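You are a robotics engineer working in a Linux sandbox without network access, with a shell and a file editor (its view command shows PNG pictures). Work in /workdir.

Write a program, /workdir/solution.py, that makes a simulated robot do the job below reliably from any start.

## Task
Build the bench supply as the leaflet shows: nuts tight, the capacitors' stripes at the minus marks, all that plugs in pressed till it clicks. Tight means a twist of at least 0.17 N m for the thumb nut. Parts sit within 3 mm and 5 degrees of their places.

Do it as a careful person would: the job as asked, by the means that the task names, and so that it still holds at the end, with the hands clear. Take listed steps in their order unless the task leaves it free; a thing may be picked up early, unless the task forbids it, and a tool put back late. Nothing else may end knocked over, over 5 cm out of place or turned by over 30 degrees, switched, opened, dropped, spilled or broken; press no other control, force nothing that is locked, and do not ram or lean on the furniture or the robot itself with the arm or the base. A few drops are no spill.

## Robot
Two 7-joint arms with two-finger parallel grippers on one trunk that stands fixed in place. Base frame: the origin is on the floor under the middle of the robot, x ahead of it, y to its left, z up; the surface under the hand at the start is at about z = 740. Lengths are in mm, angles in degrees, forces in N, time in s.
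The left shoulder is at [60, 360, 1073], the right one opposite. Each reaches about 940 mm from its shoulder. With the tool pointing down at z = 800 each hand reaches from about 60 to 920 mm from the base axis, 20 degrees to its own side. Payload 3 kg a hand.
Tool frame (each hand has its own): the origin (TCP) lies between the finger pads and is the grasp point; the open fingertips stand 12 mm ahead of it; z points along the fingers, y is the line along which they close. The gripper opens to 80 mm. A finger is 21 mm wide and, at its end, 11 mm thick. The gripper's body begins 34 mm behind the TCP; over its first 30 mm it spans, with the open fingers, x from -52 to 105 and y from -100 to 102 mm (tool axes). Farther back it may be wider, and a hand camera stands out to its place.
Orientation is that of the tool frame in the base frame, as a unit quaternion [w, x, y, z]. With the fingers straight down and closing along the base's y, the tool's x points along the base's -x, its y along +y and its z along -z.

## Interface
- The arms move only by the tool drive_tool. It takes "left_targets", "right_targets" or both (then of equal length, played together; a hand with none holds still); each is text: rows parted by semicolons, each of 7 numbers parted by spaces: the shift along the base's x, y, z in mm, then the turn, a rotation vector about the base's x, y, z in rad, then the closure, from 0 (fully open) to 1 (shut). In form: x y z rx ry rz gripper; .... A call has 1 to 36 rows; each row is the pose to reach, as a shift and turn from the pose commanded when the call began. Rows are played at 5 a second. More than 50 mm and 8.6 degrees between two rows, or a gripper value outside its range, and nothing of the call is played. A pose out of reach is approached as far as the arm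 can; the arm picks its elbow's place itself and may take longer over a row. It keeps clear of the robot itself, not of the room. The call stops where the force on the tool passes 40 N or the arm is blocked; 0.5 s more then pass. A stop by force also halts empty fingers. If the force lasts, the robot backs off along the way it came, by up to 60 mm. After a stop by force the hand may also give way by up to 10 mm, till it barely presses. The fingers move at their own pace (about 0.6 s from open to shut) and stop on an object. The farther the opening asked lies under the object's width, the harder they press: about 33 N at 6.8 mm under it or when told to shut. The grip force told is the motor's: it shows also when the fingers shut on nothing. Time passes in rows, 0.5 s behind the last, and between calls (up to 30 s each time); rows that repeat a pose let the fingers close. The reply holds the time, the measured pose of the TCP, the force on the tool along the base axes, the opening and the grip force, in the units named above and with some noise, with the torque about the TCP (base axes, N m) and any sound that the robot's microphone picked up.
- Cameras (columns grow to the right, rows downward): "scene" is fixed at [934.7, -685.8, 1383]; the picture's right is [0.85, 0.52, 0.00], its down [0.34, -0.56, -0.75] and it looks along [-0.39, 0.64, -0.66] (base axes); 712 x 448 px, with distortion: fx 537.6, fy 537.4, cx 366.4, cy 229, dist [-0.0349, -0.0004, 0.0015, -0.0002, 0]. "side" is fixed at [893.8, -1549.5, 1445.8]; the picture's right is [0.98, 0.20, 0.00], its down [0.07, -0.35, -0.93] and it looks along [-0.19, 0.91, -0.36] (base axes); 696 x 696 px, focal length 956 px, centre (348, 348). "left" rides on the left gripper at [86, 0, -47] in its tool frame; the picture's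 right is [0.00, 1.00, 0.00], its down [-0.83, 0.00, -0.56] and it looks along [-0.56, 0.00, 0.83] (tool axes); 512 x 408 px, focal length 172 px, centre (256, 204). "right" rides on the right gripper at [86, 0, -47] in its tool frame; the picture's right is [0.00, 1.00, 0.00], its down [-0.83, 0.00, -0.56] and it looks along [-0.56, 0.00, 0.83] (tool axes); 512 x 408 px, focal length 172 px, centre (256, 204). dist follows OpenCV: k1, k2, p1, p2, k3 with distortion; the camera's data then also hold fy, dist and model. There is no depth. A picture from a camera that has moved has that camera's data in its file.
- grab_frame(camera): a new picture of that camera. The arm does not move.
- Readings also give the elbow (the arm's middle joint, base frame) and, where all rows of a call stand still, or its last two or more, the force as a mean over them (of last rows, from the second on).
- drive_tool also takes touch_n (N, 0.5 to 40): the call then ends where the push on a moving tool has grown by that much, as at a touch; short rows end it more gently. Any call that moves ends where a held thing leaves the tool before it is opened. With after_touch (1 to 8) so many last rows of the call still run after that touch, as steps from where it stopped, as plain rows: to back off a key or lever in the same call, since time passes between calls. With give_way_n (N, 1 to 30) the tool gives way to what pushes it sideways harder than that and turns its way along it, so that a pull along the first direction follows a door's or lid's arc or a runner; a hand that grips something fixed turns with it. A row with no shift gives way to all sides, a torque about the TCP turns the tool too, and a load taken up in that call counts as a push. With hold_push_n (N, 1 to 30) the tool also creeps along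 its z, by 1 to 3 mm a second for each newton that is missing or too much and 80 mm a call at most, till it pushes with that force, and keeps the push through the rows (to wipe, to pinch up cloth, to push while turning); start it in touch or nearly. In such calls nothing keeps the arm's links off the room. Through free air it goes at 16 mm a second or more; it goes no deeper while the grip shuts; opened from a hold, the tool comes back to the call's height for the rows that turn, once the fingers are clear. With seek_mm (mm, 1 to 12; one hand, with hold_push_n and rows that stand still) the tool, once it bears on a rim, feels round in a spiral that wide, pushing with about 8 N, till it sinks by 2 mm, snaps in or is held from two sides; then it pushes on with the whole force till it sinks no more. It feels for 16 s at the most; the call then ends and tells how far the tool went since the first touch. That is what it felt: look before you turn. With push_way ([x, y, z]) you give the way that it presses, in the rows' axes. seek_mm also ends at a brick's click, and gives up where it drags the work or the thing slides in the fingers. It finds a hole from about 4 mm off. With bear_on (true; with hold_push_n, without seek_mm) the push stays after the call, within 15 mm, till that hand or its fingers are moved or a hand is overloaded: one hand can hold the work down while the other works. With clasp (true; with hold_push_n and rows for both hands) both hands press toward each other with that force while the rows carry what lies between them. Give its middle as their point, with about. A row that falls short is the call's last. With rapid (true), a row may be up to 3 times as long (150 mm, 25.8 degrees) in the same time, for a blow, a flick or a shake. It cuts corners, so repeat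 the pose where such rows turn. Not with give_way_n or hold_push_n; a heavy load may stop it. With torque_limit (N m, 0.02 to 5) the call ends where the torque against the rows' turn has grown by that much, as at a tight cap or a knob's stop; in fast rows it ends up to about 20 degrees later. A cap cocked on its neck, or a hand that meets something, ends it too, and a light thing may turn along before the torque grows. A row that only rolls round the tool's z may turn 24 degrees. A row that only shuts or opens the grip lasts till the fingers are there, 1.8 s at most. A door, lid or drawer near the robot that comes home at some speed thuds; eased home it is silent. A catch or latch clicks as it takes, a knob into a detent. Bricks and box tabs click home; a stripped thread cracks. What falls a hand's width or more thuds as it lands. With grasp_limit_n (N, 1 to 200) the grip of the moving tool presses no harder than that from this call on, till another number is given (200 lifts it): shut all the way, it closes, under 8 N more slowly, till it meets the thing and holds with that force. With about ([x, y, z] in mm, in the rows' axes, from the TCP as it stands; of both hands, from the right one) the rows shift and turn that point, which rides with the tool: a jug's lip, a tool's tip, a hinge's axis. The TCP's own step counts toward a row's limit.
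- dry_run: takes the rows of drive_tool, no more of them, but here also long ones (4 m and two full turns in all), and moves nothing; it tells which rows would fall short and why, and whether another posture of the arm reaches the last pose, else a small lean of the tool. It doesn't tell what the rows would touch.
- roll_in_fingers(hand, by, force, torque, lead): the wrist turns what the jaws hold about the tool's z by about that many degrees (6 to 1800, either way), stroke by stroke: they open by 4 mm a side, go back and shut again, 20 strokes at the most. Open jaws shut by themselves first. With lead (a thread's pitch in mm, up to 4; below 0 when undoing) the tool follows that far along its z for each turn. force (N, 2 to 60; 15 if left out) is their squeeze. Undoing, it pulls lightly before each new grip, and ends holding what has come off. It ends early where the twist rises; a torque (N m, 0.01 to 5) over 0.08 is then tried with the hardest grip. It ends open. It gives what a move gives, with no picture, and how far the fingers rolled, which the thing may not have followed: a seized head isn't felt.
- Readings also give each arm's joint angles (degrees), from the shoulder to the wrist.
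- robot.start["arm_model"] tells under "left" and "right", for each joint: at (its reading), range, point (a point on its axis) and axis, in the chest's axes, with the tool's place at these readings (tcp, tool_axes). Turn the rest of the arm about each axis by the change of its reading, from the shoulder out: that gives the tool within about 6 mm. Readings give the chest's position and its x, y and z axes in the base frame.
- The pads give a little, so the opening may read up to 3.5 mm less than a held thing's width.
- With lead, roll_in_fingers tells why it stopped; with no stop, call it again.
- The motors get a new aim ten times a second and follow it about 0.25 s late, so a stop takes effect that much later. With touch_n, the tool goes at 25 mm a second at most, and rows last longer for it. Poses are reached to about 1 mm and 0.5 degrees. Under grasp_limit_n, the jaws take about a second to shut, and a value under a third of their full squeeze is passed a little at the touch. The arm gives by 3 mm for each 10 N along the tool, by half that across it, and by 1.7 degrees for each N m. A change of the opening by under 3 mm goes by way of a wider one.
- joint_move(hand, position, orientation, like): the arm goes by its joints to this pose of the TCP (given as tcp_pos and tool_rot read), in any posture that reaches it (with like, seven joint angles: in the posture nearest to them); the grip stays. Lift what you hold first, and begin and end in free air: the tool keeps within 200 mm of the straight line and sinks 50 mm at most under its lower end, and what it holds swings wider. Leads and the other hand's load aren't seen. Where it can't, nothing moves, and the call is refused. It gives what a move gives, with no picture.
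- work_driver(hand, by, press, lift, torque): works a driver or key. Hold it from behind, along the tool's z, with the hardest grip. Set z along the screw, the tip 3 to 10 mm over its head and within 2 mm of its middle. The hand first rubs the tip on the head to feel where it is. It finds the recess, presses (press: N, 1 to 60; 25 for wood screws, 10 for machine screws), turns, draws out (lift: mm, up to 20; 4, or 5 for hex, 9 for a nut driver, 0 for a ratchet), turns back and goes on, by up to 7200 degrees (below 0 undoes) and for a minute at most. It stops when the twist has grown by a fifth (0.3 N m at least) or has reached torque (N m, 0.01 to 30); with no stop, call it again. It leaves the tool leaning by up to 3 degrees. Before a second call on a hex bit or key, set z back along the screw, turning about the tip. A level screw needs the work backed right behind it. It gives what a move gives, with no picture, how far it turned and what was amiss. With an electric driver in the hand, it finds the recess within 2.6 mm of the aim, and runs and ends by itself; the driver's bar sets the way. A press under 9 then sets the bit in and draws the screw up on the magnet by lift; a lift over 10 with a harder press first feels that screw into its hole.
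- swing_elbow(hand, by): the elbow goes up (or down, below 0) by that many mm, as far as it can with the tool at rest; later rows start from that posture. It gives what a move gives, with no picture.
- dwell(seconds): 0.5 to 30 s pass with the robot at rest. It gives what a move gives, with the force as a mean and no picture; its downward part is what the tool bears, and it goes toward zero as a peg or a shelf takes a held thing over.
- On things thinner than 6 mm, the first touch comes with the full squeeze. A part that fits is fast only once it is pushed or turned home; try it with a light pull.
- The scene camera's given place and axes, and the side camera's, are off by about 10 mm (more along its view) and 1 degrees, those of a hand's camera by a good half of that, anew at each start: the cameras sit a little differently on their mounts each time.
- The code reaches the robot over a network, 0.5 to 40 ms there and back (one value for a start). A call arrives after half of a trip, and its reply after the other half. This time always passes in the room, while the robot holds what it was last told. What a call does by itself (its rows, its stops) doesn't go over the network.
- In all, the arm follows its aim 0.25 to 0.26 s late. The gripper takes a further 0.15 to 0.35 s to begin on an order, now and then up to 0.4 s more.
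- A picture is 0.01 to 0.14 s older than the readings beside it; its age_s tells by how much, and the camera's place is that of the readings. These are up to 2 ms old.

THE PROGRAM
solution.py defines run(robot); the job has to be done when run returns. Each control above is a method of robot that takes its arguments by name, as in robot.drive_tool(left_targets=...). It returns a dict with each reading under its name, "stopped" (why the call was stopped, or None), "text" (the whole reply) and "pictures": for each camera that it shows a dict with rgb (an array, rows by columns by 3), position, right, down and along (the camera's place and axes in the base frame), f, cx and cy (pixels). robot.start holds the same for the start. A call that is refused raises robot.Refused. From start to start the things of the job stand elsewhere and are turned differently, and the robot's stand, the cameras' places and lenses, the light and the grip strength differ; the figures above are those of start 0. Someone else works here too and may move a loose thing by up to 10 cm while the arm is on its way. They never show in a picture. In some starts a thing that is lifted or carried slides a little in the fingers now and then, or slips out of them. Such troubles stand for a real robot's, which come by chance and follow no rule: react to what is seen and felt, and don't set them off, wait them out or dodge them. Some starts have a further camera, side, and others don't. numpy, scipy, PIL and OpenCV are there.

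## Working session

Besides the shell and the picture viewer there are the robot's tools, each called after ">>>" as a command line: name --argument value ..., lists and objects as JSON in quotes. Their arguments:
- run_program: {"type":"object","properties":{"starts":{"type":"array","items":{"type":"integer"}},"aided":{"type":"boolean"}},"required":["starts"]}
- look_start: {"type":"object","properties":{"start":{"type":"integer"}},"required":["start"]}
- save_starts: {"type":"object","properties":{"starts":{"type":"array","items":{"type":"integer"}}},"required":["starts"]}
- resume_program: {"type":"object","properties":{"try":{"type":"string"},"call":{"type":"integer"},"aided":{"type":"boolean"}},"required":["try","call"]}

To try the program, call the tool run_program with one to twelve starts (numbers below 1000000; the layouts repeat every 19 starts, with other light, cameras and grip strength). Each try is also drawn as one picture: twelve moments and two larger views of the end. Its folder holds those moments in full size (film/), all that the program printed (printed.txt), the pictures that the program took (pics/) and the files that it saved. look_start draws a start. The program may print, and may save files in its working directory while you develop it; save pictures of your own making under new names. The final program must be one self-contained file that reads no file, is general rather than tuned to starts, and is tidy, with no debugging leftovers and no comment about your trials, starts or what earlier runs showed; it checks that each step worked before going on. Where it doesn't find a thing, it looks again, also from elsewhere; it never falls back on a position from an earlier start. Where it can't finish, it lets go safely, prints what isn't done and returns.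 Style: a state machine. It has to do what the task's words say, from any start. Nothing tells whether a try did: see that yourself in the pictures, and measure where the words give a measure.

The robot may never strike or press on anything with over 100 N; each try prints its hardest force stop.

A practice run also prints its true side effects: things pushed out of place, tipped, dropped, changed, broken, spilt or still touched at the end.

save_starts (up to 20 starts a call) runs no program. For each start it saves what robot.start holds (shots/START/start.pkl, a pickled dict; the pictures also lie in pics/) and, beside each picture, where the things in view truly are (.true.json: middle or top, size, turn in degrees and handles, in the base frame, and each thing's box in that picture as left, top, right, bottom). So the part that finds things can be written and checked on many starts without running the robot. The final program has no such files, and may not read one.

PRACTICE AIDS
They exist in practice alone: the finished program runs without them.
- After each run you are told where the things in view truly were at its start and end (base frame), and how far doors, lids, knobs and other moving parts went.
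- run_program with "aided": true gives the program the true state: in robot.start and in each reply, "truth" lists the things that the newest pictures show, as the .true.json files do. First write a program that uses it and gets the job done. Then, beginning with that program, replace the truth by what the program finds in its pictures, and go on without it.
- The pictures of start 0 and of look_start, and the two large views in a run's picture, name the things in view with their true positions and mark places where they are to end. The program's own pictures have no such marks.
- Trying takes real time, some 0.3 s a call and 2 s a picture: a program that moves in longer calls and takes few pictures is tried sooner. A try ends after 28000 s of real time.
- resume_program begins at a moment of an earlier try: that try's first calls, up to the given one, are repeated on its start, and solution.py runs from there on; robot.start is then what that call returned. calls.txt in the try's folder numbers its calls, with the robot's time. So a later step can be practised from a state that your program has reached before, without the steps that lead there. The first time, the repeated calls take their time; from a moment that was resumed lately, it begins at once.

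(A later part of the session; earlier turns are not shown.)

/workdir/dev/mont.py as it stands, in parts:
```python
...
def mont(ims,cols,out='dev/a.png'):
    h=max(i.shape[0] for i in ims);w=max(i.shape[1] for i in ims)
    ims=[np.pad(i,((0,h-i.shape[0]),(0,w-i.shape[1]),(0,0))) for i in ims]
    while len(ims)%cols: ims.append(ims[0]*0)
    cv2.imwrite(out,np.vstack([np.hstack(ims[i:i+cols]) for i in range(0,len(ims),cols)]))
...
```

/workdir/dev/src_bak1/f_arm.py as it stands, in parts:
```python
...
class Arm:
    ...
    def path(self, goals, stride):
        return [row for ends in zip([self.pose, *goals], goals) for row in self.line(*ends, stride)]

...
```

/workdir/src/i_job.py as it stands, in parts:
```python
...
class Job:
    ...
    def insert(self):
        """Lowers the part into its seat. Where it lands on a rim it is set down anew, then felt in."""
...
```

>>> run_program --starts '[212,213,214,215,216,217,218,219,220,221,222,223]'

```text
start 212: the program ran to its end; ended at 1173 s after 636 calls; force stops 0; side effects: none; picture: runs/035_start212/film.png
truly, at the start (base frame, mm): supply chassis middle [579.0, -76.0, 774.0], turned -41.0 degrees; ring transformer middle [364.0, 109.0, 755.0], turned -41.0 degrees; clamp disc middle [391.0, 23.0, 746.0], turned -54.0 degrees; board spacer middle [463.0, 215.0, 747.0], turned -27.0 degrees; board spacer middle [524.0, 148.0, 747.0], turned -60.0 degrees; regulator board middle [576.0, 187.0, 757.0], turned -45.0 degrees; cooling fan middle [806.0, -100.0, 760.0], turned -44.0 degrees; thumb nut middle [408.0, 184.0, 748.0], turned -41.0 degrees; thumb nut middle [457.0, 122.0, 748.0], turned -65.0 degrees; thumb nut middle [451.0, 67.0, 748.0], turned -43.0 degrees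; smoothing capacitor middle [732.0, -286.0, 765.0], turned -45.0 degrees; smoothing capacitor middle [770.0, -325.0, 765.0], turned -45.0 degrees; square rectifier middle [694.0, -248.0, 755.0], turned -45.0 degrees; cube relay middle [750.0, -192.0, 780.0], turned -45.0 degrees; fuse carrier middle [786.0, -228.0, 765.0], turned -45.0 degrees; heat sink middle [824.0, -265.0, 791.0], turned -45.0 degrees
truly, at the end (base frame, mm): supply chassis middle [579.0, -78.0, 774.0], turned -42.0 degrees; ring transformer middle [538.0, 19.0, 765.0], turned -64.0 degrees; clamp disc middle [537.0, 19.0, 786.0], turned -54.0 degrees; board spacer middle [582.0, -138.0, 756.0], turned -28.0 degrees; board spacer middle [462.0, -32.0, 756.0], turned -59.0 degrees; regulator board middle [522.0, -85.0, 768.0], turned -42.0 degrees; cooling fan middle [640.0, -73.0, 769.0], turned -42.0 degrees; thumb nut middle [537.0, 18.0, 800.0], turned -62.0 degrees; thumb nut middle [582.0, -138.0, 773.0], turned 112.0 degrees; thumb nut middle [463.0, -32.0, 773.0], turned -79.0 degrees; smoothing capacitor middle [511.0, -75.0, 787.0], turned -42.0 degrees; smoothing capacitor middle [532.0, -95.0, 787.0], turned -42.0 degrees; square rectifier middle [488.0, -55.0, 777.0], turned -42.0 degrees; cube relay middle [555.0, -114.0, 781.0], turned -42.0 degrees; fuse carrier middle [577.0, -16.0, 776.0], turned -81.0 degrees; heat sink middle [606.0, -42.0, 776.0], turned -42.0 degrees
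carry: the part has slipped out of the fingers
pick: the thumb nut is no longer where it was
carry: the part has slipped out of the fingers
carry: the part has slipped out of the fingers

start 213: the program ran to its end; ended at 923 s after 526 calls; force stops 0; side effects: none; picture: runs/035_start213/film.png
truly, at the start (base frame, mm): supply chassis middle [606.0, -76.0, 774.0], turned -55.0 degrees; ring transformer middle [369.0, 85.0, 755.0], turned -48.0 degrees; clamp disc middle [415.0, 2.0, 746.0], turned -34.0 degrees; board spacer middle [471.0, 193.0, 747.0], turned -27.0 degrees; board spacer middle [518.0, 141.0, 747.0], turned -20.0 degrees; regulator board middle [576.0, 187.0, 757.0], turned -45.0 degrees; cooling fan middle [816.0, -121.0, 760.0], turned -41.0 degrees; thumb nut middle [458.0, 48.0, 748.0], turned -37.0 degrees; thumb nut middle [442.0, 125.0, 748.0], turned -71.0 degrees; thumb nut middle [491.0, 86.0, 748.0], turned -45.0 degrees; smoothing capacitor middle [732.0, -286.0, 765.0], turned -45.0 degrees; smoothing capacitor middle [770.0, -325.0, 765.0], turned -45.0 degrees; square rectifier middle [694.0, -248.0, 755.0], turned -45.0 degrees; cube relay middle [750.0, -192.0, 780.0], turned -45.0 degrees; fuse carrier middle [786.0, -228.0, 765.0], turned -45.0 degrees; heat sink middle [824.0, -265.0, 791.0], turned -45.0 degrees
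truly, at the end (base frame, mm): supply chassis middle [606.0, -76.0, 774.0], turned -55.0 degrees; ring transformer middle [588.0, 27.0, 765.0], turned -49.0 degrees; clamp disc middle [588.0, 26.0, 786.0], turned -40.0 degrees; board spacer middle [595.0, -137.0, 756.0], turned -28.0 degrees; board spacer middle [505.0, -5.0, 756.0], turned -18.0 degrees; regulator board middle [549.0, -71.0, 768.0], turned -56.0 degrees; cooling fan middle [667.0, -86.0, 769.0], turned -56.0 degrees; thumb nut middle [504.0, -4.0, 773.0], turned -48.0 degrees; thumb nut middle [588.0, 27.0, 800.0], turned -95.0 degrees; thumb nut middle [595.0, -136.0, 773.0], turned -66.0 degrees; smoothing capacitor middle [541.0, -58.0, 787.0], turned -56.0 degrees; smoothing capacitor middle [558.0, -82.0, 787.0], turned -56.0 degrees; square rectifier middle [524.0, -34.0, 777.0], turned -56.0 degrees; cube relay middle [574.0, -107.0, 781.0], turned -56.0 degrees; fuse carrier middle [619.0, -16.0, 776.0], turned -55.0 degrees; heat sink middle [641.0, -48.0, 776.0], turned -55.0 degrees

start 214: the program ran to its end; ended at 1100 s after 598 calls; force stops 0; side effects: none; picture: runs/035_start214/film.png
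truly, at the start (base frame, mm): supply chassis middle [612.0, -66.0, 774.0], turned -56.0 degrees; ring transformer middle [357.0, 89.0, 755.0], turned -49.0 degrees; clamp disc middle [414.0, 22.0, 746.0], turned -41.0 degrees; board spacer middle [484.0, 204.0, 747.0], turned -6.0 degrees; board spacer middle [497.0, 131.0, 747.0], turned -34.0 degrees; regulator board middle [576.0, 187.0, 757.0], turned -45.0 degrees; cooling fan middle [897.0, -212.0, 760.0], turned -23.0 degrees; thumb nut middle [417.0, 149.0, 748.0], turned -45.0 degrees; thumb nut middle [528.0, 107.0, 748.0], turned -59.0 degrees; thumb nut middle [458.0, 92.0, 748.0], turned -32.0 degrees; smoothing capacitor middle [732.0, -286.0, 765.0], turned -45.0 degrees; smoothing capacitor middle [770.0, -325.0, 765.0], turned -45.0 degrees; square rectifier middle [694.0, -248.0, 755.0], turned -45.0 degrees; cube relay middle [750.0, -192.0, 780.0], turned -45.0 degrees; fuse carrier middle [786.0, -228.0, 765.0], turned -45.0 degrees; heat sink middle [824.0, -265.0, 791.0], turned -45.0 degrees
truly, at the end (base frame, mm): supply chassis middle [613.0, -66.0, 774.0], turned -56.0 degrees; ring transformer middle [596.0, 37.0, 765.0], turned -49.0 degrees; clamp disc middle [596.0, 37.0, 786.0], turned -40.0 degrees; board spacer middle [601.0, -126.0, 756.0], turned -6.0 degrees; board spacer middle [512.0, 7.0, 756.0], turned -14.0 degrees; regulator board middle [557.0, -60.0, 768.0], turned -56.0 degrees; cooling fan middle [674.0, -76.0, 769.0], turned -56.0 degrees; thumb nut middle [597.0, 37.0, 800.0], turned -64.0 degrees; thumb nut middle [512.0, 7.0, 773.0], turned -77.0 degrees; thumb nut middle [602.0, -126.0, 773.0], turned -49.0 degrees; smoothing capacitor middle [549.0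, -47.0, 787.0], turned -56.0 degrees; smoothing capacitor middle [565.0, -71.0, 787.0], turned -56.0 degrees; square rectifier middle [532.0, -23.0, 777.0], turned -56.0 degrees; cube relay middle [582.0, -96.0, 781.0], turned -56.0 degrees; fuse carrier middle [627.0, -6.0, 776.0], turned -56.0 degrees; heat sink middle [649.0, -39.0, 776.0], turned -56.0 degrees

start 215: the program ran to its end; ended at 938 s after 532 calls; force stops 0; side effects: none; picture: runs/035_start215/film.png
truly, at the start (base frame, mm): supply chassis middle [610.0, -56.0, 774.0], turned -46.0 degrees; ring transformer middle [361.0, 83.0, 755.0], turned -49.0 degrees; clamp disc middle [427.0, 46.0, 746.0], turned -45.0 degrees; board spacer middle [526.0, 108.0, 747.0], turned -77.0 degrees; board spacer middle [467.0, 151.0, 747.0], turned -71.0 degrees; regulator board middle [576.0, 187.0, 757.0], turned -45.0 degrees; cooling fan middle [866.0, -321.0, 760.0], turned -53.0 degrees; thumb nut middle [442.0, 217.0, 748.0], turned -51.0 degrees; thumb nut middle [420.0, 119.0, 748.0], turned -58.0 degrees; thumb nut middle [480.0, 85.0, 748.0], turned -21.0 degrees; smoothing capacitor middle [732.0, -286.0, 765.0], turned -45.0 degrees; smoothing capacitor middle [770.0, -325.0, 765.0], turned -45.0 degrees; square rectifier middle [694.0, -248.0, 755.0], turned -45.0 degrees; cube relay middle [750.0, -192.0, 780.0], turned -45.0 degrees; fuse carrier middle [786.0, -228.0, 765.0], turned -45.0 degrees; heat sink middle [824.0, -265.0, 791.0], turned -45.0 degrees
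truly, at the end (base frame, mm): supply chassis middle [608.0, -56.0, 774.0], turned -46.0 degrees; ring transformer middle [573.0, 43.0, 765.0], turned -49.0 degrees; clamp disc middle [573.0, 42.0, 786.0], turned -44.0 degrees; board spacer middle [496.0, -2.0, 756.0], turned -76.0 degrees; board spacer middle [607.0, -117.0, 756.0], turned -71.0 degrees; regulator board middle [552.0, -60.0, 768.0], turned -46.0 degrees; cooling fan middle [670.0, -55.0, 769.0], turned -46.0 degrees; thumb nut middle [573.0, 42.0, 800.0], turned -68.0 degrees; thumb nut middle [607.0, -117.0, 773.0], turned -70.0 degrees; thumb nut middle [495.0, -3.0, 773.0], turned -47.0 degrees; smoothing capacitor middle [541.0, -49.0, 788.0], turned -46.0 degrees; smoothing capacitor middle [562.0, -70.0, 787.0], turned -46.0 degrees; square rectifier middle [521.0, -28.0, 777.0], turned -45.0 degrees; cube relay middle [583.0, -92.0, 781.0], turned -46.0 degrees; fuse carrier middle [611.0, 5.0, 776.0], turned -45.0 degrees; heat sink middle [638.0, -23.0, 776.0], turned -46.0 degrees

start 216: the program ran to its end; ended at 1027 s after 576 calls; force stops 0; side effects: none; picture: runs/035_start216/film.png
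truly, at the start (base frame, mm): supply chassis middle [580.0, -76.0, 774.0], turned -48.0 degrees; ring transformer middle [352.0, 93.0, 755.0], turned -53.0 degrees; clamp disc middle [436.0, 49.0, 746.0], turned -39.0 degrees; board spacer middle [457.0, 230.0, 747.0], turned -37.0 degrees; board spacer middle [474.0, 164.0, 747.0], turned -15.0 degrees; regulator board middle [576.0, 187.0, 757.0], turned -45.0 degrees; cooling fan middle [909.0, -125.0, 760.0], turned -30.0 degrees; thumb nut middle [411.0, 142.0, 748.0], turned -45.0 degrees; thumb nut middle [555.0, 119.0, 748.0], turned -35.0 degrees; thumb nut middle [480.0, 103.0, 748.0], turned -62.0 degrees; smoothing capacitor middle [732.0, -286.0, 765.0], turned -45.0 degrees; smoothing capacitor middle [770.0, -325.0, 765.0], turned -45.0 degrees; square rectifier middle [694.0, -248.0, 755.0], turned -45.0 degrees; cube relay middle [750.0, -192.0, 780.0], turned -45.0 degrees; fuse carrier middle [786.0, -228.0, 765.0], turned -45.0 degrees; heat sink middle [824.0, -265.0, 791.0], turned -45.0 degrees
truly, at the end (base frame, mm): supply chassis middle [579.0, -77.0, 774.0], turned -48.0 degrees; ring transformer middle [548.0, 23.0, 765.0], turned -53.0 degrees; clamp disc middle [547.0, 23.0, 786.0], turned -39.0 degrees; board spacer middle [577.0, -137.0, 756.0], turned -36.0 degrees; board spacer middle [468.0, -19.0, 756.0], turned 4.0 degrees; regulator board middle [523.0, -78.0, 768.0], turned -48.0 degrees; cooling fan middle [641.0, -79.0, 769.0], turned -48.0 degrees; thumb nut middle [547.0, 23.0, 800.0], turned -64.0 degrees; thumb nut middle [576.0, -137.0, 773.0], turned -46.0 degrees; thumb nut middle [468.0, -19.0, 773.0], turned -79.0 degrees; smoothing capacitor middle [513.0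, -67.0, 787.0], turned -48.0 degrees; smoothing capacitor middle [533.0, -88.0, 787.0], turned -48.0 degrees; square rectifier middle [493.0, -45.0, 777.0], turned -47.0 degrees; cube relay middle [553.0, -110.0, 781.0], turned -48.0 degrees; fuse carrier middle [584.0, -15.0, 776.0], turned -47.0 degrees; heat sink middle [610.0, -44.0, 776.0], turned -48.0 degrees

start 217: the program ran to its end; ended at 971 s after 545 calls; force stops 0; side effects: none; picture: runs/035_start217/film.png
truly, at the start (base frame, mm): supply chassis middle [591.0, -61.0, 774.0], turned -50.0 degrees; ring transformer middle [368.0, 101.0, 755.0], turned -47.0 degrees; clamp disc middle [410.0, 26.0, 746.0], turned -49.0 degrees; board spacer middle [531.0, 125.0, 747.0], turned -72.0 degrees; board spacer middle [465.0, 178.0, 747.0], turned -22.0 degrees; regulator board middle [576.0, 187.0, 757.0], turned -45.0 degrees; cooling fan middle [931.0, -197.0, 760.0], turned -27.0 degrees; thumb nut middle [390.0, 169.0, 748.0], turned -36.0 degrees; thumb nut middle [426.0, 141.0, 748.0], turned -47.0 degrees; thumb nut middle [462.0, 97.0, 748.0], turned -53.0 degrees; smoothing capacitor middle [732.0, -286.0, 765.0], turned -45.0 degrees; smoothing capacitor middle [770.0, -325.0, 765.0], turned -45.0 degrees; square rectifier middle [694.0, -248.0, 755.0], turned -45.0 degrees; cube relay middle [750.0, -192.0, 780.0], turned -45.0 degrees; fuse carrier middle [786.0, -228.0, 765.0], turned -45.0 degrees; heat sink middle [824.0, -265.0, 791.0], turned -45.0 degrees
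truly, at the end (base frame, mm): supply chassis middle [590.0, -61.0, 774.0], turned -50.0 degrees; ring transformer middle [561.0, 39.0, 765.0], turned -87.0 degrees; clamp disc middle [562.0, 39.0, 786.0], turned -38.0 degrees; board spacer middle [481.0, 1.0, 756.0], turned -72.0 degrees; board spacer middle [584.0, -122.0, 756.0], turned -22.0 degrees; regulator board middle [533.0, -61.0, 768.0], turned -50.0 degrees; cooling fan middle [652.0, -65.0, 769.0], turned -49.0 degrees; thumb nut middle [562.0, 40.0, 800.0], turned -63.0 degrees; thumb nut middle [585.0, -122.0, 773.0], turned -75.0 degrees; thumb nut middle [481.0, 0.0, 773.0], turned -76.0 degrees; smoothing capacitor middle [524.0, -49.0, 787.0], turned -50.0 degrees; smoothing capacitor middle [542.0, -71.0, 787.0], turned -50.0 degrees; square rectifier middle [504.0, -26.0, 777.0], turned -50.0 degrees; cube relay middle [562.0, -94.0, 781.0], turned -50.0 degrees; fuse carrier middle [597.0, 0.0, 776.0], turned -49.0 degrees; heat sink middle [622.0, -30.0, 776.0], turned -49.0 degrees

start 218: the program ran to its end; ended at 1060 s after 582 calls; force stops 0; side effects: none; picture: runs/035_start218/film.png
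truly, at the start (base frame, mm): supply chassis middle [581.0, -73.0, 774.0], turned -50.0 degrees; ring transformer middle [357.0, 88.0, 755.0], turned -40.0 degrees; clamp disc middle [429.0, 32.0, 746.0], turned -52.0 degrees; board spacer middle [554.0, 138.0, 747.0], turned -41.0 degrees; board spacer middle [489.0, 156.0, 747.0], turned -16.0 degrees; regulator board middle [576.0, 187.0, 757.0], turned -45.0 degrees; cooling fan middle [890.0, -266.0, 760.0], turned -20.0 degrees; thumb nut middle [406.0, 152.0, 748.0], turned -49.0 degrees; thumb nut middle [442.0, 99.0, 748.0], turned -56.0 degrees; thumb nut middle [504.0, 96.0, 748.0], turned -41.0 degrees; smoothing capacitor middle [732.0, -286.0, 765.0], turned -45.0 degrees; smoothing capacitor middle [770.0, -325.0, 765.0], turned -45.0 degrees; square rectifier middle [694.0, -248.0, 755.0], turned -45.0 degrees; cube relay middle [750.0, -192.0, 780.0], turned -45.0 degrees; fuse carrier middle [786.0, -228.0, 765.0], turned -45.0 degrees; heat sink middle [824.0, -265.0, 791.0], turned -45.0 degrees
truly, at the end (base frame, mm): supply chassis middle [582.0, -72.0, 774.0], turned -51.0 degrees; ring transformer middle [555.0, 28.0, 765.0], turned 2.0 degrees; clamp disc middle [556.0, 28.0, 786.0], turned -53.0 degrees; board spacer middle [575.0, -133.0, 756.0], turned -40.0 degrees; board spacer middle [475.0, -10.0, 756.0], turned 3.0 degrees; regulator board middle [525.0, -71.0, 768.0], turned -50.0 degrees; cooling fan middle [645.0, -77.0, 769.0], turned -50.0 degrees; thumb nut middle [556.0, 29.0, 800.0], turned -65.0 degrees; thumb nut middle [576.0, -133.0, 773.0], turned -74.0 degrees; thumb nut middle [474.0, -9.0, 773.0], turned -66.0 degrees; smoothing capacitor middle [515.0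, -59.0, 787.0], turned -50.0 degrees; smoothing capacitor middle [534.0, -81.0, 787.0], turned -50.0 degrees; square rectifier middle [496.0, -36.0, 777.0], turned -50.0 degrees; cube relay middle [553.0, -104.0, 781.0], turned -50.0 degrees; fuse carrier middle [590.0, -11.0, 776.0], turned -51.0 degrees; heat sink middle [615.0, -42.0, 776.0], turned -51.0 degrees
pick: the meter is no longer where it was

start 219: the program ran to its end; ended at 903 s after 520 calls; force stops 0; side effects: none; picture: runs/035_start219/film.png
truly, at the start (base frame, mm): supply chassis middle [604.0, -76.0, 774.0], turned -37.0 degrees; ring transformer middle [376.0, 89.0, 755.0], turned -27.0 degrees; clamp disc middle [445.0, 49.0, 746.0], turned -46.0 degrees; board spacer middle [463.0, 178.0, 747.0], turned -23.0 degrees; board spacer middle [511.0, 175.0, 747.0], turned -72.0 degrees; regulator board middle [576.0, 187.0, 757.0], turned -45.0 degrees; cooling fan middle [825.0, -111.0, 760.0], turned -37.0 degrees; thumb nut middle [407.0, 1.0, 748.0], turned -32.0 degrees; thumb nut middle [441.0, 143.0, 748.0], turned -48.0 degrees; thumb nut middle [496.0, 100.0, 748.0], turned -21.0 degrees; smoothing capacitor middle [732.0, -286.0, 765.0], turned -45.0 degrees; smoothing capacitor middle [770.0, -325.0, 765.0], turned -45.0 degrees; square rectifier middle [694.0, -248.0, 755.0], turned -45.0 degrees; cube relay middle [750.0, -192.0, 780.0], turned -45.0 degrees; fuse carrier middle [786.0, -228.0, 765.0], turned -45.0 degrees; heat sink middle [824.0, -265.0, 791.0], turned -45.0 degrees
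truly, at the end (base frame, mm): supply chassis middle [600.0, -77.0, 774.0], turned -38.0 degrees; ring transformer middle [553.0, 16.0, 765.0], turned -28.0 degrees; clamp disc middle [552.0, 17.0, 786.0], turned -47.0 degrees; board spacer middle [607.0, -138.0, 756.0], turned -24.0 degrees; board spacer middle [482.0, -37.0, 756.0], turned -72.0 degrees; regulator board middle [545.0, -87.0, 768.0], turned -38.0 degrees; cooling fan middle [661.0, -68.0, 769.0], turned -39.0 degrees; thumb nut middle [481.0, -38.0, 773.0], turned -53.0 degrees; thumb nut middle [553.0, 17.0, 800.0], turned -69.0 degrees; thumb nut middle [607.0, -137.0, 773.0], turned -80.0 degrees; smoothing capacitor middle [533.0, -78.0, 787.0], turned -38.0 degrees; smoothing capacitor middle [556.0, -96.0, 787.0], turned -38.0 degrees; square rectifier middle [509.0, -59.0, 777.0], turned -38.0 degrees; cube relay middle [580.0, -114.0, 781.0], turned -38.0 degrees; fuse carrier middle [595.0, -15.0, 776.0], turned -78.0 degrees; heat sink middle [625.0, -40.0, 776.0], turned -38.0 degrees

start 220: the program ran to its end; ended at 1104 s after 593 calls; force stops 0; side effects: none; picture: runs/035_start220/film.png
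truly, at the start (base frame, mm): supply chassis middle [600.0, -72.0, 774.0], turned -51.0 degrees; ring transformer middle [389.0, 93.0, 755.0], turned -39.0 degrees; clamp disc middle [424.0, 12.0, 746.0], turned -54.0 degrees; board spacer middle [460.0, 227.0, 747.0], turned -21.0 degrees; board spacer middle [494.0, 148.0, 747.0], turned -22.0 degrees; regulator board middle [576.0, 187.0, 757.0], turned -45.0 degrees; cooling fan middle [920.0, -167.0, 760.0], turned -44.0 degrees; thumb nut middle [422.0, 152.0, 748.0], turned -40.0 degrees; thumb nut middle [460.0, 117.0, 748.0], turned -31.0 degrees; thumb nut middle [541.0, 115.0, 748.0], turned -49.0 degrees; smoothing capacitor middle [732.0, -286.0, 765.0], turned -45.0 degrees; smoothing capacitor middle [770.0, -325.0, 765.0], turned -45.0 degrees; square rectifier middle [694.0, -248.0, 755.0], turned -45.0 degrees; cube relay middle [750.0, -192.0, 780.0], turned -45.0 degrees; fuse carrier middle [786.0, -228.0, 765.0], turned -45.0 degrees; heat sink middle [824.0, -265.0, 791.0], turned -45.0 degrees
truly, at the end (base frame, mm): supply chassis middle [600.0, -72.0, 774.0], turned -52.0 degrees; ring transformer middle [574.0, 30.0, 765.0], turned -59.0 degrees; clamp disc middle [575.0, 29.0, 786.0], turned -59.0 degrees; board spacer middle [593.0, -132.0, 756.0], turned -21.0 degrees; board spacer middle [493.0, -8.0, 756.0], turned -22.0 degrees; regulator board middle [544.0, -70.0, 768.0], turned -52.0 degrees; cooling fan middle [663.0, -78.0, 769.0], turned -51.0 degrees; thumb nut middle [575.0, 30.0, 800.0], turned -59.0 degrees; thumb nut middle [593.0, -132.0, 773.0], turned -50.0 degrees; thumb nut middle [493.0, -7.0, 773.0], turned -63.0 degrees; smoothing capacitor middle [535.0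, -58.0, 787.0], turned -52.0 degrees; smoothing capacitor middle [553.0, -81.0, 787.0], turned -52.0 degrees; square rectifier middle [516.0, -35.0, 777.0], turned -51.0 degrees; cube relay middle [571.0, -104.0, 781.0], turned -52.0 degrees; fuse carrier middle [609.0, -11.0, 776.0], turned -51.0 degrees; heat sink middle [633.0, -42.0, 776.0], turned -51.0 degrees
carry: the part has slipped out of the fingers

start 221: the program ran to its end; ended at 1045 s after 567 calls; force stops 0; side effects: none; picture: runs/035_start221/film.png
truly, at the start (base frame, mm): supply chassis middle [600.0, -52.0, 774.0], turned -48.0 degrees; ring transformer middle [366.0, 99.0, 755.0], turned -58.0 degrees; clamp disc middle [405.0, 32.0, 746.0], turned -39.0 degrees; board spacer middle [464.0, 223.0, 747.0], turned -55.0 degrees; board spacer middle [528.0, 122.0, 747.0], turned -75.0 degrees; regulator board middle [576.0, 187.0, 757.0], turned -45.0 degrees; cooling fan middle [927.0, -207.0, 760.0], turned -66.0 degrees; thumb nut middle [414.0, 185.0, 748.0], turned -48.0 degrees; thumb nut middle [453.0, 139.0, 748.0], turned -61.0 degrees; thumb nut middle [480.0, 95.0, 748.0], turned -44.0 degrees; smoothing capacitor middle [732.0, -286.0, 765.0], turned -45.0 degrees; smoothing capacitor middle [770.0, -325.0, 765.0], turned -45.0 degrees; square rectifier middle [694.0, -248.0, 755.0], turned -45.0 degrees; cube relay middle [750.0, -192.0, 780.0], turned -45.0 degrees; fuse carrier middle [786.0, -228.0, 765.0], turned -45.0 degrees; heat sink middle [824.0, -265.0, 791.0], turned -45.0 degrees
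truly, at the end (base frame, mm): supply chassis middle [598.0, -51.0, 774.0], turned -48.0 degrees; ring transformer middle [567.0, 49.0, 765.0], turned -18.0 degrees; clamp disc middle [568.0, 49.0, 786.0], turned -42.0 degrees; board spacer middle [595.0, -111.0, 756.0], turned -55.0 degrees; board spacer middle [488.0, 8.0, 756.0], turned -61.0 degrees; regulator board middle [541.0, -53.0, 768.0], turned -49.0 degrees; cooling fan middle [660.0, -54.0, 769.0], turned -48.0 degrees; thumb nut middle [567.0, 49.0, 800.0], turned -61.0 degrees; thumb nut middle [488.0, 7.0, 773.0], turned -79.0 degrees; thumb nut middle [595.0, -112.0, 773.0], turned -67.0 degrees; smoothing capacitor middle [532.0, -41.0, 787.0], turned -49.0 degrees; smoothing capacitor middle [550.0, -63.0, 787.0], turned -49.0 degrees; square rectifier middle [511.0, -19.0, 777.0], turned -49.0 degrees; cube relay middle [571.0, -85.0, 781.0], turned -49.0 degrees; fuse carrier middle [603.0, 10.0, 776.0], turned -48.0 degrees; heat sink middle [629.0, -19.0, 776.0], turned -48.0 degrees
pick: the spacer is no longer where it was

start 222: the program ran to its end; ended at 992 s after 556 calls; force stops 0; side effects: none; picture: runs/035_start222/film.png
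truly, at the start (base frame, mm): supply chassis middle [600.0, -53.0, 774.0], turned -50.0 degrees; ring transformer middle [385.0, 94.0, 755.0], turned -45.0 degrees; clamp disc middle [418.0, 24.0, 746.0], turned -45.0 degrees; board spacer middle [526.0, 119.0, 747.0], turned -21.0 degrees; board spacer middle [511.0, 152.0, 747.0], turned -35.0 degrees; regulator board middle [576.0, 187.0, 757.0], turned -45.0 degrees; cooling fan middle [921.0, -146.0, 760.0], turned -58.0 degrees; thumb nut middle [434.0, 161.0, 748.0], turned -46.0 degrees; thumb nut middle [469.0, 121.0, 748.0], turned -51.0 degrees; thumb nut middle [484.0, 76.0, 748.0], turned -50.0 degrees; smoothing capacitor middle [732.0, -286.0, 765.0], turned -45.0 degrees; smoothing capacitor middle [770.0, -325.0, 765.0], turned -45.0 degrees; square rectifier middle [694.0, -248.0, 755.0], turned -45.0 degrees; cube relay middle [750.0, -192.0, 780.0], turned -45.0 degrees; fuse carrier middle [786.0, -228.0, 765.0], turned -45.0 degrees; heat sink middle [824.0, -265.0, 791.0], turned -45.0 degrees
truly, at the end (base frame, mm): supply chassis middle [597.0, -53.0, 774.0], turned -50.0 degrees; ring transformer middle [570.0, 49.0, 765.0], turned -45.0 degrees; clamp disc middle [570.0, 48.0, 786.0], turned -38.0 degrees; board spacer middle [489.0, 10.0, 756.0], turned -23.0 degrees; board spacer middle [592.0, -113.0, 756.0], turned -35.0 degrees; regulator board middle [541.0, -53.0, 768.0], turned -50.0 degrees; cooling fan middle [660.0, -57.0, 769.0], turned -50.0 degrees; thumb nut middle [489.0, 9.0, 773.0], turned -67.0 degrees; thumb nut middle [592.0, -113.0, 773.0], turned -70.0 degrees; thumb nut middle [570.0, 48.0, 800.0], turned -69.0 degrees; smoothing capacitor middle [532.0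, -41.0, 787.0], turned -50.0 degrees; smoothing capacitor middle [550.0, -63.0, 787.0], turned -50.0 degrees; square rectifier middle [512.0, -18.0, 777.0], turned -50.0 degrees; cube relay middle [570.0, -86.0, 781.0], turned -50.0 degrees; fuse carrier middle [605.0, 8.0, 776.0], turned -51.0 degrees; heat sink middle [630.0, -22.0, 776.0], turned -50.0 degrees

start 223: the program ran to its end; ended at 973 s after 543 calls; force stops 0; side effects: none; picture: runs/035_start223/film.png
truly, at the start (base frame, mm): supply chassis middle [602.0, -76.0, 774.0], turned -47.0 degrees; ring transformer middle [370.0, 83.0, 755.0], turned -53.0 degrees; clamp disc middle [412.0, 15.0, 746.0], turned -82.0 degrees; board spacer middle [468.0, 216.0, 747.0], turned -39.0 degrees; board spacer middle [504.0, 72.0, 747.0], turned -59.0 degrees; regulator board middle [576.0, 187.0, 757.0], turned -45.0 degrees; cooling fan middle [860.0, -317.0, 760.0], turned -58.0 degrees; thumb nut middle [403.0, 148.0, 748.0], turned -28.0 degrees; thumb nut middle [477.0, 120.0, 748.0], turned -43.0 degrees; thumb nut middle [534.0, 109.0, 748.0], turned -23.0 degrees; smoothing capacitor middle [732.0, -286.0, 765.0], turned -45.0 degrees; smoothing capacitor middle [770.0, -325.0, 765.0], turned -45.0 degrees; square rectifier middle [694.0, -248.0, 755.0], turned -45.0 degrees; cube relay middle [750.0, -192.0, 780.0], turned -45.0 degrees; fuse carrier middle [786.0, -228.0, 765.0], turned -45.0 degrees; heat sink middle [824.0, -265.0, 791.0], turned -45.0 degrees
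truly, at the end (base frame, mm): supply chassis middle [600.0, -76.0, 774.0], turned -47.0 degrees; ring transformer middle [568.0, 24.0, 765.0], turned -53.0 degrees; clamp disc middle [568.0, 23.0, 786.0], turned -106.0 degrees; board spacer middle [598.0, -136.0, 756.0], turned -37.0 degrees; board spacer middle [489.0, -20.0, 756.0], turned -79.0 degrees; regulator board middle [543.0, -77.0, 768.0], turned -47.0 degrees; cooling fan middle [662.0, -76.0, 769.0], turned -47.0 degrees; thumb nut middle [568.0, 24.0, 800.0], turned -50.0 degrees; thumb nut middle [597.0, -137.0, 773.0], turned -64.0 degrees; thumb nut middle [489.0, -19.0, 773.0], turned -34.0 degrees; smoothing capacitor middle [533.0, -66.0, 787.0], turned -47.0 degrees; smoothing capacitor middle [553.0, -87.0, 787.0], turned -47.0 degrees; square rectifier middle [512.0, -44.0, 777.0], turned -47.0 degrees; cube relay middle [573.0, -109.0, 781.0], turned -47.0 degrees; fuse carrier middle [604.0, -14.0, 776.0], turned -22.0 degrees; heat sink middle [631.0, -43.0, 776.0], turned -47.0 degrees
pick: the clamp disc is no longer where it was
```

```bash
cd /workdir; ls runs/035_start212/film runs/035_start212/pics | head -40; cat /tmp/ev.out | cut -c1-150; python3 dev/e26.py 035 | cut -c1-200 | head -30; ls dev/*.py | tr '\n' ' '
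```

```text
runs/035_start212/film:
00_0s.png
01_41s.png
02_91s.png
03_139s.png
04_212s.png
05_275s.png
06_387s.png
07_483s.png
08_664s.png
09_910s.png
10_1009s.png
11_1173s.png

runs/035_start212/pics:
000_left.json
000_left.png
000_right.json
000_right.png
000_scene.json
000_scene.png
000_side.json
000_side.png
006_right.json
006_right.png
009_right.json
009_right.png
011_right.json
011_right.png
013_right.json
013_right.png
016_right.json
016_right.png
018_right.json
018_right.png
020_right.json
020_right.png
023_right.json
023_right.png
025_right.json
032_start102/any_w060 clamp disc WRONG? err 137.3 dtilt 112 q 0.44 tilt 159
032_start102/any_w069 thumb nut right? err 0.5 dtilt 0 q 0.41 tilt 0
032_start102/any_w073 thumb nut right? err 0.4 dtilt 4 q 0.44 tilt 0
032_start103/any_w130 relay right? err 2.4 dtilt 7 q 0.49 tilt 34
033_start104/any_w077 capacitor right? err 0.4 dtilt 0 q 0.49 tilt 90
033_start104/any_w093 relay WRONG err 6.5 dtilt 180 q 0.62 tilt 180
033_start104/any_w157 heat sink WRONG err 4.9 dtilt 114 q 0.62 tilt 26
033_start105/any_w053 capacitor WRONG err 7.1 dtilt 0 q 0.51 tilt 90
033_start105/any_w155 fuse carrier WRONG err 3.2 dtilt 9 q 0.56 tilt 90
033_start105/any_w173 heat sink absent err 23.4 dtilt 0 q 0.58 tilt 90
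033_start105/any_w185 heat sink WRONG err 7.4 dtilt 0 q 0.81 tilt 90
033_start106/any_w078 capacitor WRONG err 6.7 dtilt 0 q 0.69 tilt 90
033_start106/any_w141 fuse carrier right? err 1.3 dtilt 0 q 0.46 tilt 180
033_start106/any_w161 heat sink WRONG err 6.3 dtilt 9 q 0.50 tilt 90
board {'right': 2}
clamp disc {'right': 26, 'absent?': 2, 'WRONG?': 1}
thumb nut {'right': 25, 'right?': 2}
spacer {'right': 5}
capacitor {'right': 24, 'absent?': 4, 'right?': 1, 'WRONG': 2}
relay {'right': 14, 'right?': 1, 'WRONG': 1}
transformer {'right': 3}
rectifier {'right': 10}
fuse carrier {'right': 13, 'WRONG': 1, 'right?': 1}
heat sink {'WRONG': 3, 'right': 13, 'absent': 1}
fan {'absent?': 1, 'right': 18}
cpu 12.766377454516531
runs/035_start212
     DROP transformer w 58 skew 0 z 32 lean 0->0 [('15', '13')]
     DROP thumb nut w 24 skew 0 z 16 lean 0->0 [('19', '10')]
     DROP thumb nut w 24 skew 0 z 16 lean 0->0 [('19', '12')]
runs/035_start214
     slide 3.0 fan w 41 skew 0 z 34 lean -30->-15 q [0.68, 0.7, 0.17]
runs/035_start216
     slide 2.5 fan w 41 skew 0 z 36 lean 0->0 q [0.46, 0.49, 0.33]
runs/035_start220
     DROP spacer w 14 skew 0 z 15 lean 0->0 [('21', '11')]
     slide 4.1 panel w 56 skew 0 z 50 lean -10->-10 q [0.42, 0.64, 0.67]
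spacer 25 ['D']
transformer 14 ['D']
board 12 []
clamp disc 12 []
thumb nut 38 ['D', 'D']
capacitor 24 []
relay 12 []
rectifier 12 []
fuse carrier 12 []
heat sink 12 []
fan 21 ['3.0', '2.5']
panel 12 ['4.1']
meter 12 []
red knob 12 []
blue knob 12 []
dev/ba.py dev/c1.py dev/c2.py dev/crop.py dev/d1.py dev/d2.py dev/d3.py dev/d4.py dev/d5.py dev/d6.py dev/e10.py dev/e11.py dev/e12.py dev/e13.py dev/e20.py dev/e21.py dev/e22.py dev/e23.py dev/e24.py dev/e25.py dev/e26.py dev/e27.py dev/e28.py dev/e29.py dev/e3.py dev/e30.py dev/e31.py dev/e32.py dev/e33.py dev/e34.py dev/e35.py dev/e36.py dev/e37.py dev/e38.py dev/e39.py dev/e4.py dev/e40.py dev/e41.py dev/e42.py dev/e43.py dev/e44.py dev/e45.py dev/e46.py dev/e5.py dev/e6.py dev/e7.py dev/e8.py dev/e9.py dev/ed.py dev/ev.py dev/geo.py dev/hook.py dev/inhand.py dev/k5.py dev/k6.py dev/k7.py dev/k8.py dev/k9.py dev/last.py dev/leaf.py dev/lib0.py dev/meas.py dev/meas2.py dev/meas3.py dev/meas4.py dev/mk.py dev/mock.py dev/mont.py dev/o1.py dev/off.py dev/p1.py dev/p2.py dev/snaps.py dev/t1.py dev/t2.py dev/tab.py dev/trace.py dev/tri.py dev/x1.py dev/x2.py dev/x20.py dev/x21.py dev/x22.py dev/x23.py dev/x3.py dev/x30.py dev/x31.py dev/x4.py dev/x40.py dev/x41.py dev/x5.py dev/x6.py dev/xl.py 
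```

View /workdir/runs/035_start212/film.png

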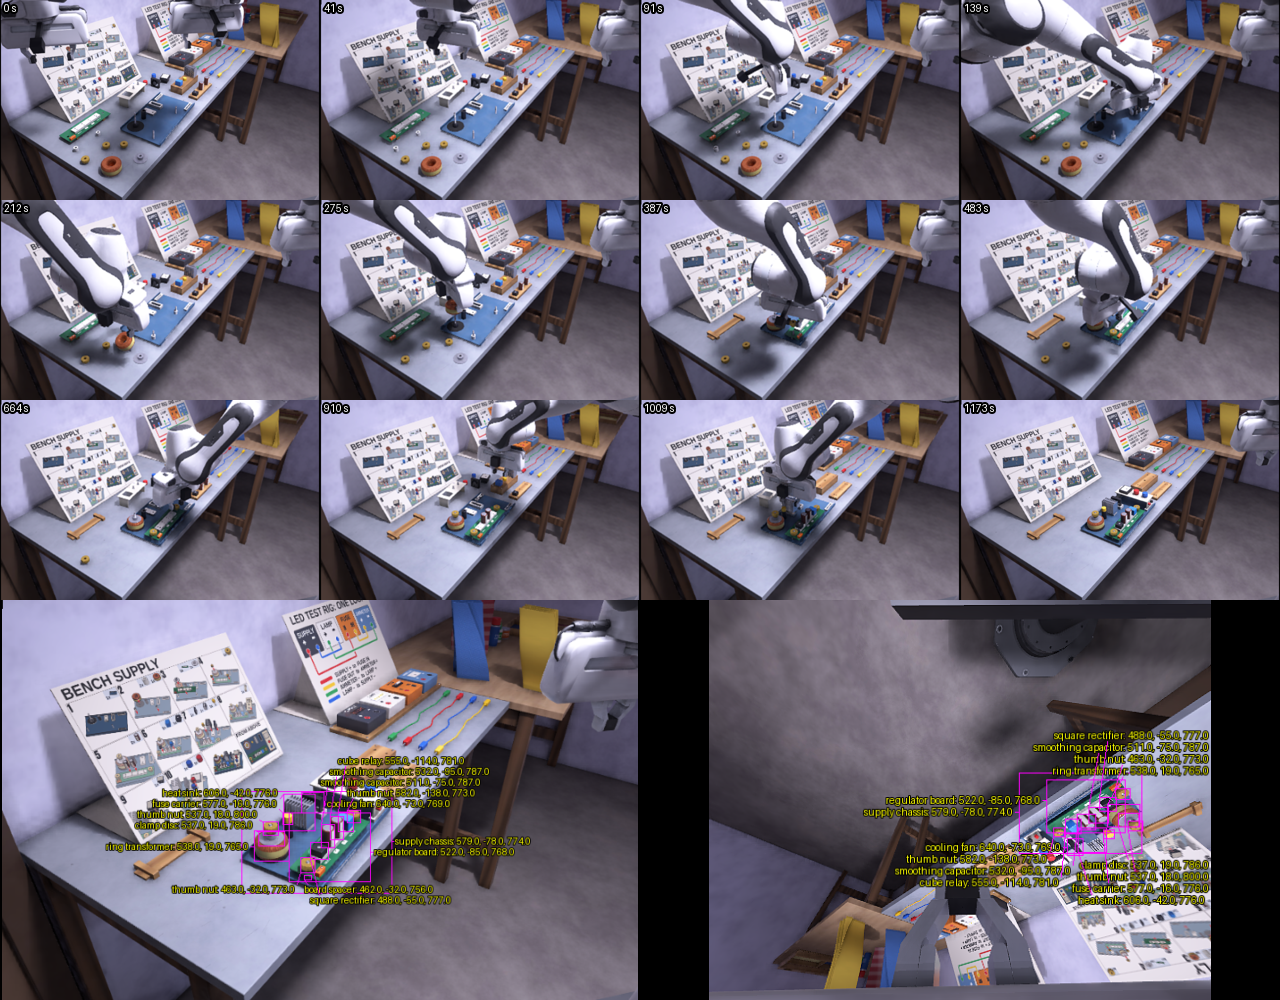

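```bash
cd /workdir; cat dev/last.py | head -20; cat dev/snaps.py | head -20; for d in runs/035_start*; do echo -n "$d "; grep -c "heard: snap" $d/log.txt | tr '\n' ' '; grep -c "pop" $d/log.txt | tr '\n' ' '; tail -1 $d/log.txt; done
```

```text
# dev/last.py n starts... -> dev/st/last/N.pkl with only the last n steps to do
import pickle,sys,os
os.makedirs('dev/st/last',exist_ok=True)
for s in sys.argv[2:]:
    d=pickle.load(open(f'dev/st/{s}.pkl','rb'));d['todo']=int(sys.argv[1]);pickle.dump(d,open(f'dev/st/last/{s}.pkl','wb'))
import re,sys,glob,collections,numpy as np
D=collections.defaultdict(list)
for f in sorted(sum([glob.glob('runs/%s*/log.txt'%p) for p in sys.argv[1:]],[])):
    L=open(f).read().split('\n');kind=None;st=None;last=None;n=0;seen=collections.Counter()
    for i,l in enumerate(L):
        if l.startswith('plan'): plan=l;arm=re.search('left|right',l)[0][0];lean=re.search(r'lean (\S+)',l)[1];fix=re.search(r'[A-Z]{4,}',l)[0]
        if l.startswith('>> '):
            s=l.split()[1]
            if st=='insert' and s in('release','fasten') and last is not None and fix not in('REST','RACK'):
                seen[kind]+=1;D[kind+str(seen[kind])].append((last,n,f[5:-8].replace('_start','/'),arm,lean))
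            if s=='insert': kind=l[10:];n=0;last=None
            st=s
        if st=='insert' and l.strip().startswith('err'): last=np.array(re.search(r'\[(.*?)\]',l)[1].split(),float);n+=1
for k,v in D.items():
    a=np.array([e[0] for e in v]);print('%-14s n=%2d mean %s sd %s calls %s'%(k,len(v),a.mean(0).round(1),a.std(0).round(1),[e[1] for e in v]))
runs/035_start212 10 0 END 0 []
runs/035_start213 10 0 END 0 []
runs/035_start214 10 0 END 0 []
runs/035_start215 10 0 END 0 []
runs/035_start216 11 1 END 0 []
runs/035_start217 10 0 END 0 []
runs/035_start218 11 1 END 0 []
runs/035_start219 10 0 END 0 []
runs/035_start220 10 0 END 0 []
runs/035_start221 10 0 END 0 []
runs/035_start222 11 1 END 0 []
runs/035_start223 10 0 END 0 []
```

```bash
cd /workdir; cat > dev/endv.py <<'E'
# montage of the last hand picture of each run (plain or hooked), round the assembly
import sys,glob,cv2,numpy as np
sys.path.insert(0,'dev');from mont import mont
ims=[]
for d in sorted(glob.glob('runs/%s_start*'%sys.argv[1])):
    f=sorted(glob.glob(d+'/pics/*_[lr]*.png'),key=lambda f:int(f.split('/')[-1].split('_')[0]))[-int(sys.argv[2]) if len(sys.argv)>2 else -1]
    im=cv2.imread(f)[::-1,::-1][60:330,90:430];im=cv2.resize(im,None,fx=1.3,fy=1.3,interpolation=cv2.INTER_CUBIC);cv2.putText(im,d[-3:]+' '+f.split('/')[-1][:-4],(3,14),0,.5,(0,255,255),1);ims.append(im)
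mont(ims,4,'/workdir/dev/a.png')
E
python3 dev/endv.py 035; for s in 216 218 222; do grep -B12 -A14 "pop" runs/035_start$s/log.txt | grep -v "^fit" | cut -c1-170 | grep -E ">>|pop|snap"; echo; done
```

```text
>> insert heat sink
   #391 t=761 drive r n=11 last=[0.0, 0.0, -12.8] {'touch_n': 8} -> 610.4 -44.7 53.1 F[0.5, 0.6, -2.4] M[0.02, 0.09, 0.0] op 49.9 g 22 heard: snap / stopped in row 6 (rig
>> release heat sink
   #392 t=762 drive r n=2 last=[0.0, 0.0, 0.0]  -> 610.4 -44.7 53.2 F[0.2, 0.7, -1.2] M[0.01, 0.01, 0.02] op 61.9 g 0 heard: pop
>> press heat sink
   #397 t=770 drive r n=9 last=[0.0, 0.0, -10.2] {'touch_n': 4} -> 612.1 -43.7 74.1 F[-0.6, 0.7, 0.4] M[-0.01, 0.0, -0.01] op 0.0 g 17 heard: snap / stopped in row 8 (rig
>> check heat sink
>> choose fan

   #474 t=949 drive r n=10 last=[0.0, 0.0, -11.6] {'touch_n': 8} -> 673.8 -125.8 73.3 F[-0.8, -0.7, -0.4] M[-0.03, 0.0, -0.03] op 43.1 g 27 heard: pop
>> release meter
>> press meter
   #480 t=959 drive r n=9 last=[0.0, 0.0, -10.0] {'touch_n': 4} -> 674.0 -128.2 76.1 F[-0.1, 0.1, 0.8] M[0.0, -0.02, 0.04] op 0.0 g 20 heard: snap / stopped in row 8 (rig
>> check meter

>> insert heat sink
   #393 t=762 drive r n=9 last=[-0.9, 0.6, -13.2] {'touch_n': 4} -> 629.8 -21.5 53.7 F[-0.8, -0.4, -3.1] M[-0.01, 0.01, -0.03] op 49.7 g 22 heard: snap / stopped in row 8
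>> release heat sink
   #394 t=764 drive r n=2 last=[0.0, 0.0, 0.0]  -> 629.8 -21.8 54.5 F[0.1, -0.4, -0.7] M[0.01, 0.01, 0.0] op 61.9 g 0 heard: pop
>> press heat sink
   #399 t=772 drive r n=9 last=[0.0, 0.0, -10.1] {'touch_n': 4} -> 631.4 -21.6 74.4 F[-0.6, -0.1, 0.6] M[0.0, 0.0, 0.0] op 0.0 g 17 heard: snap / stopped in row 8 (right 
>> check heat sink
>> choose fan
```

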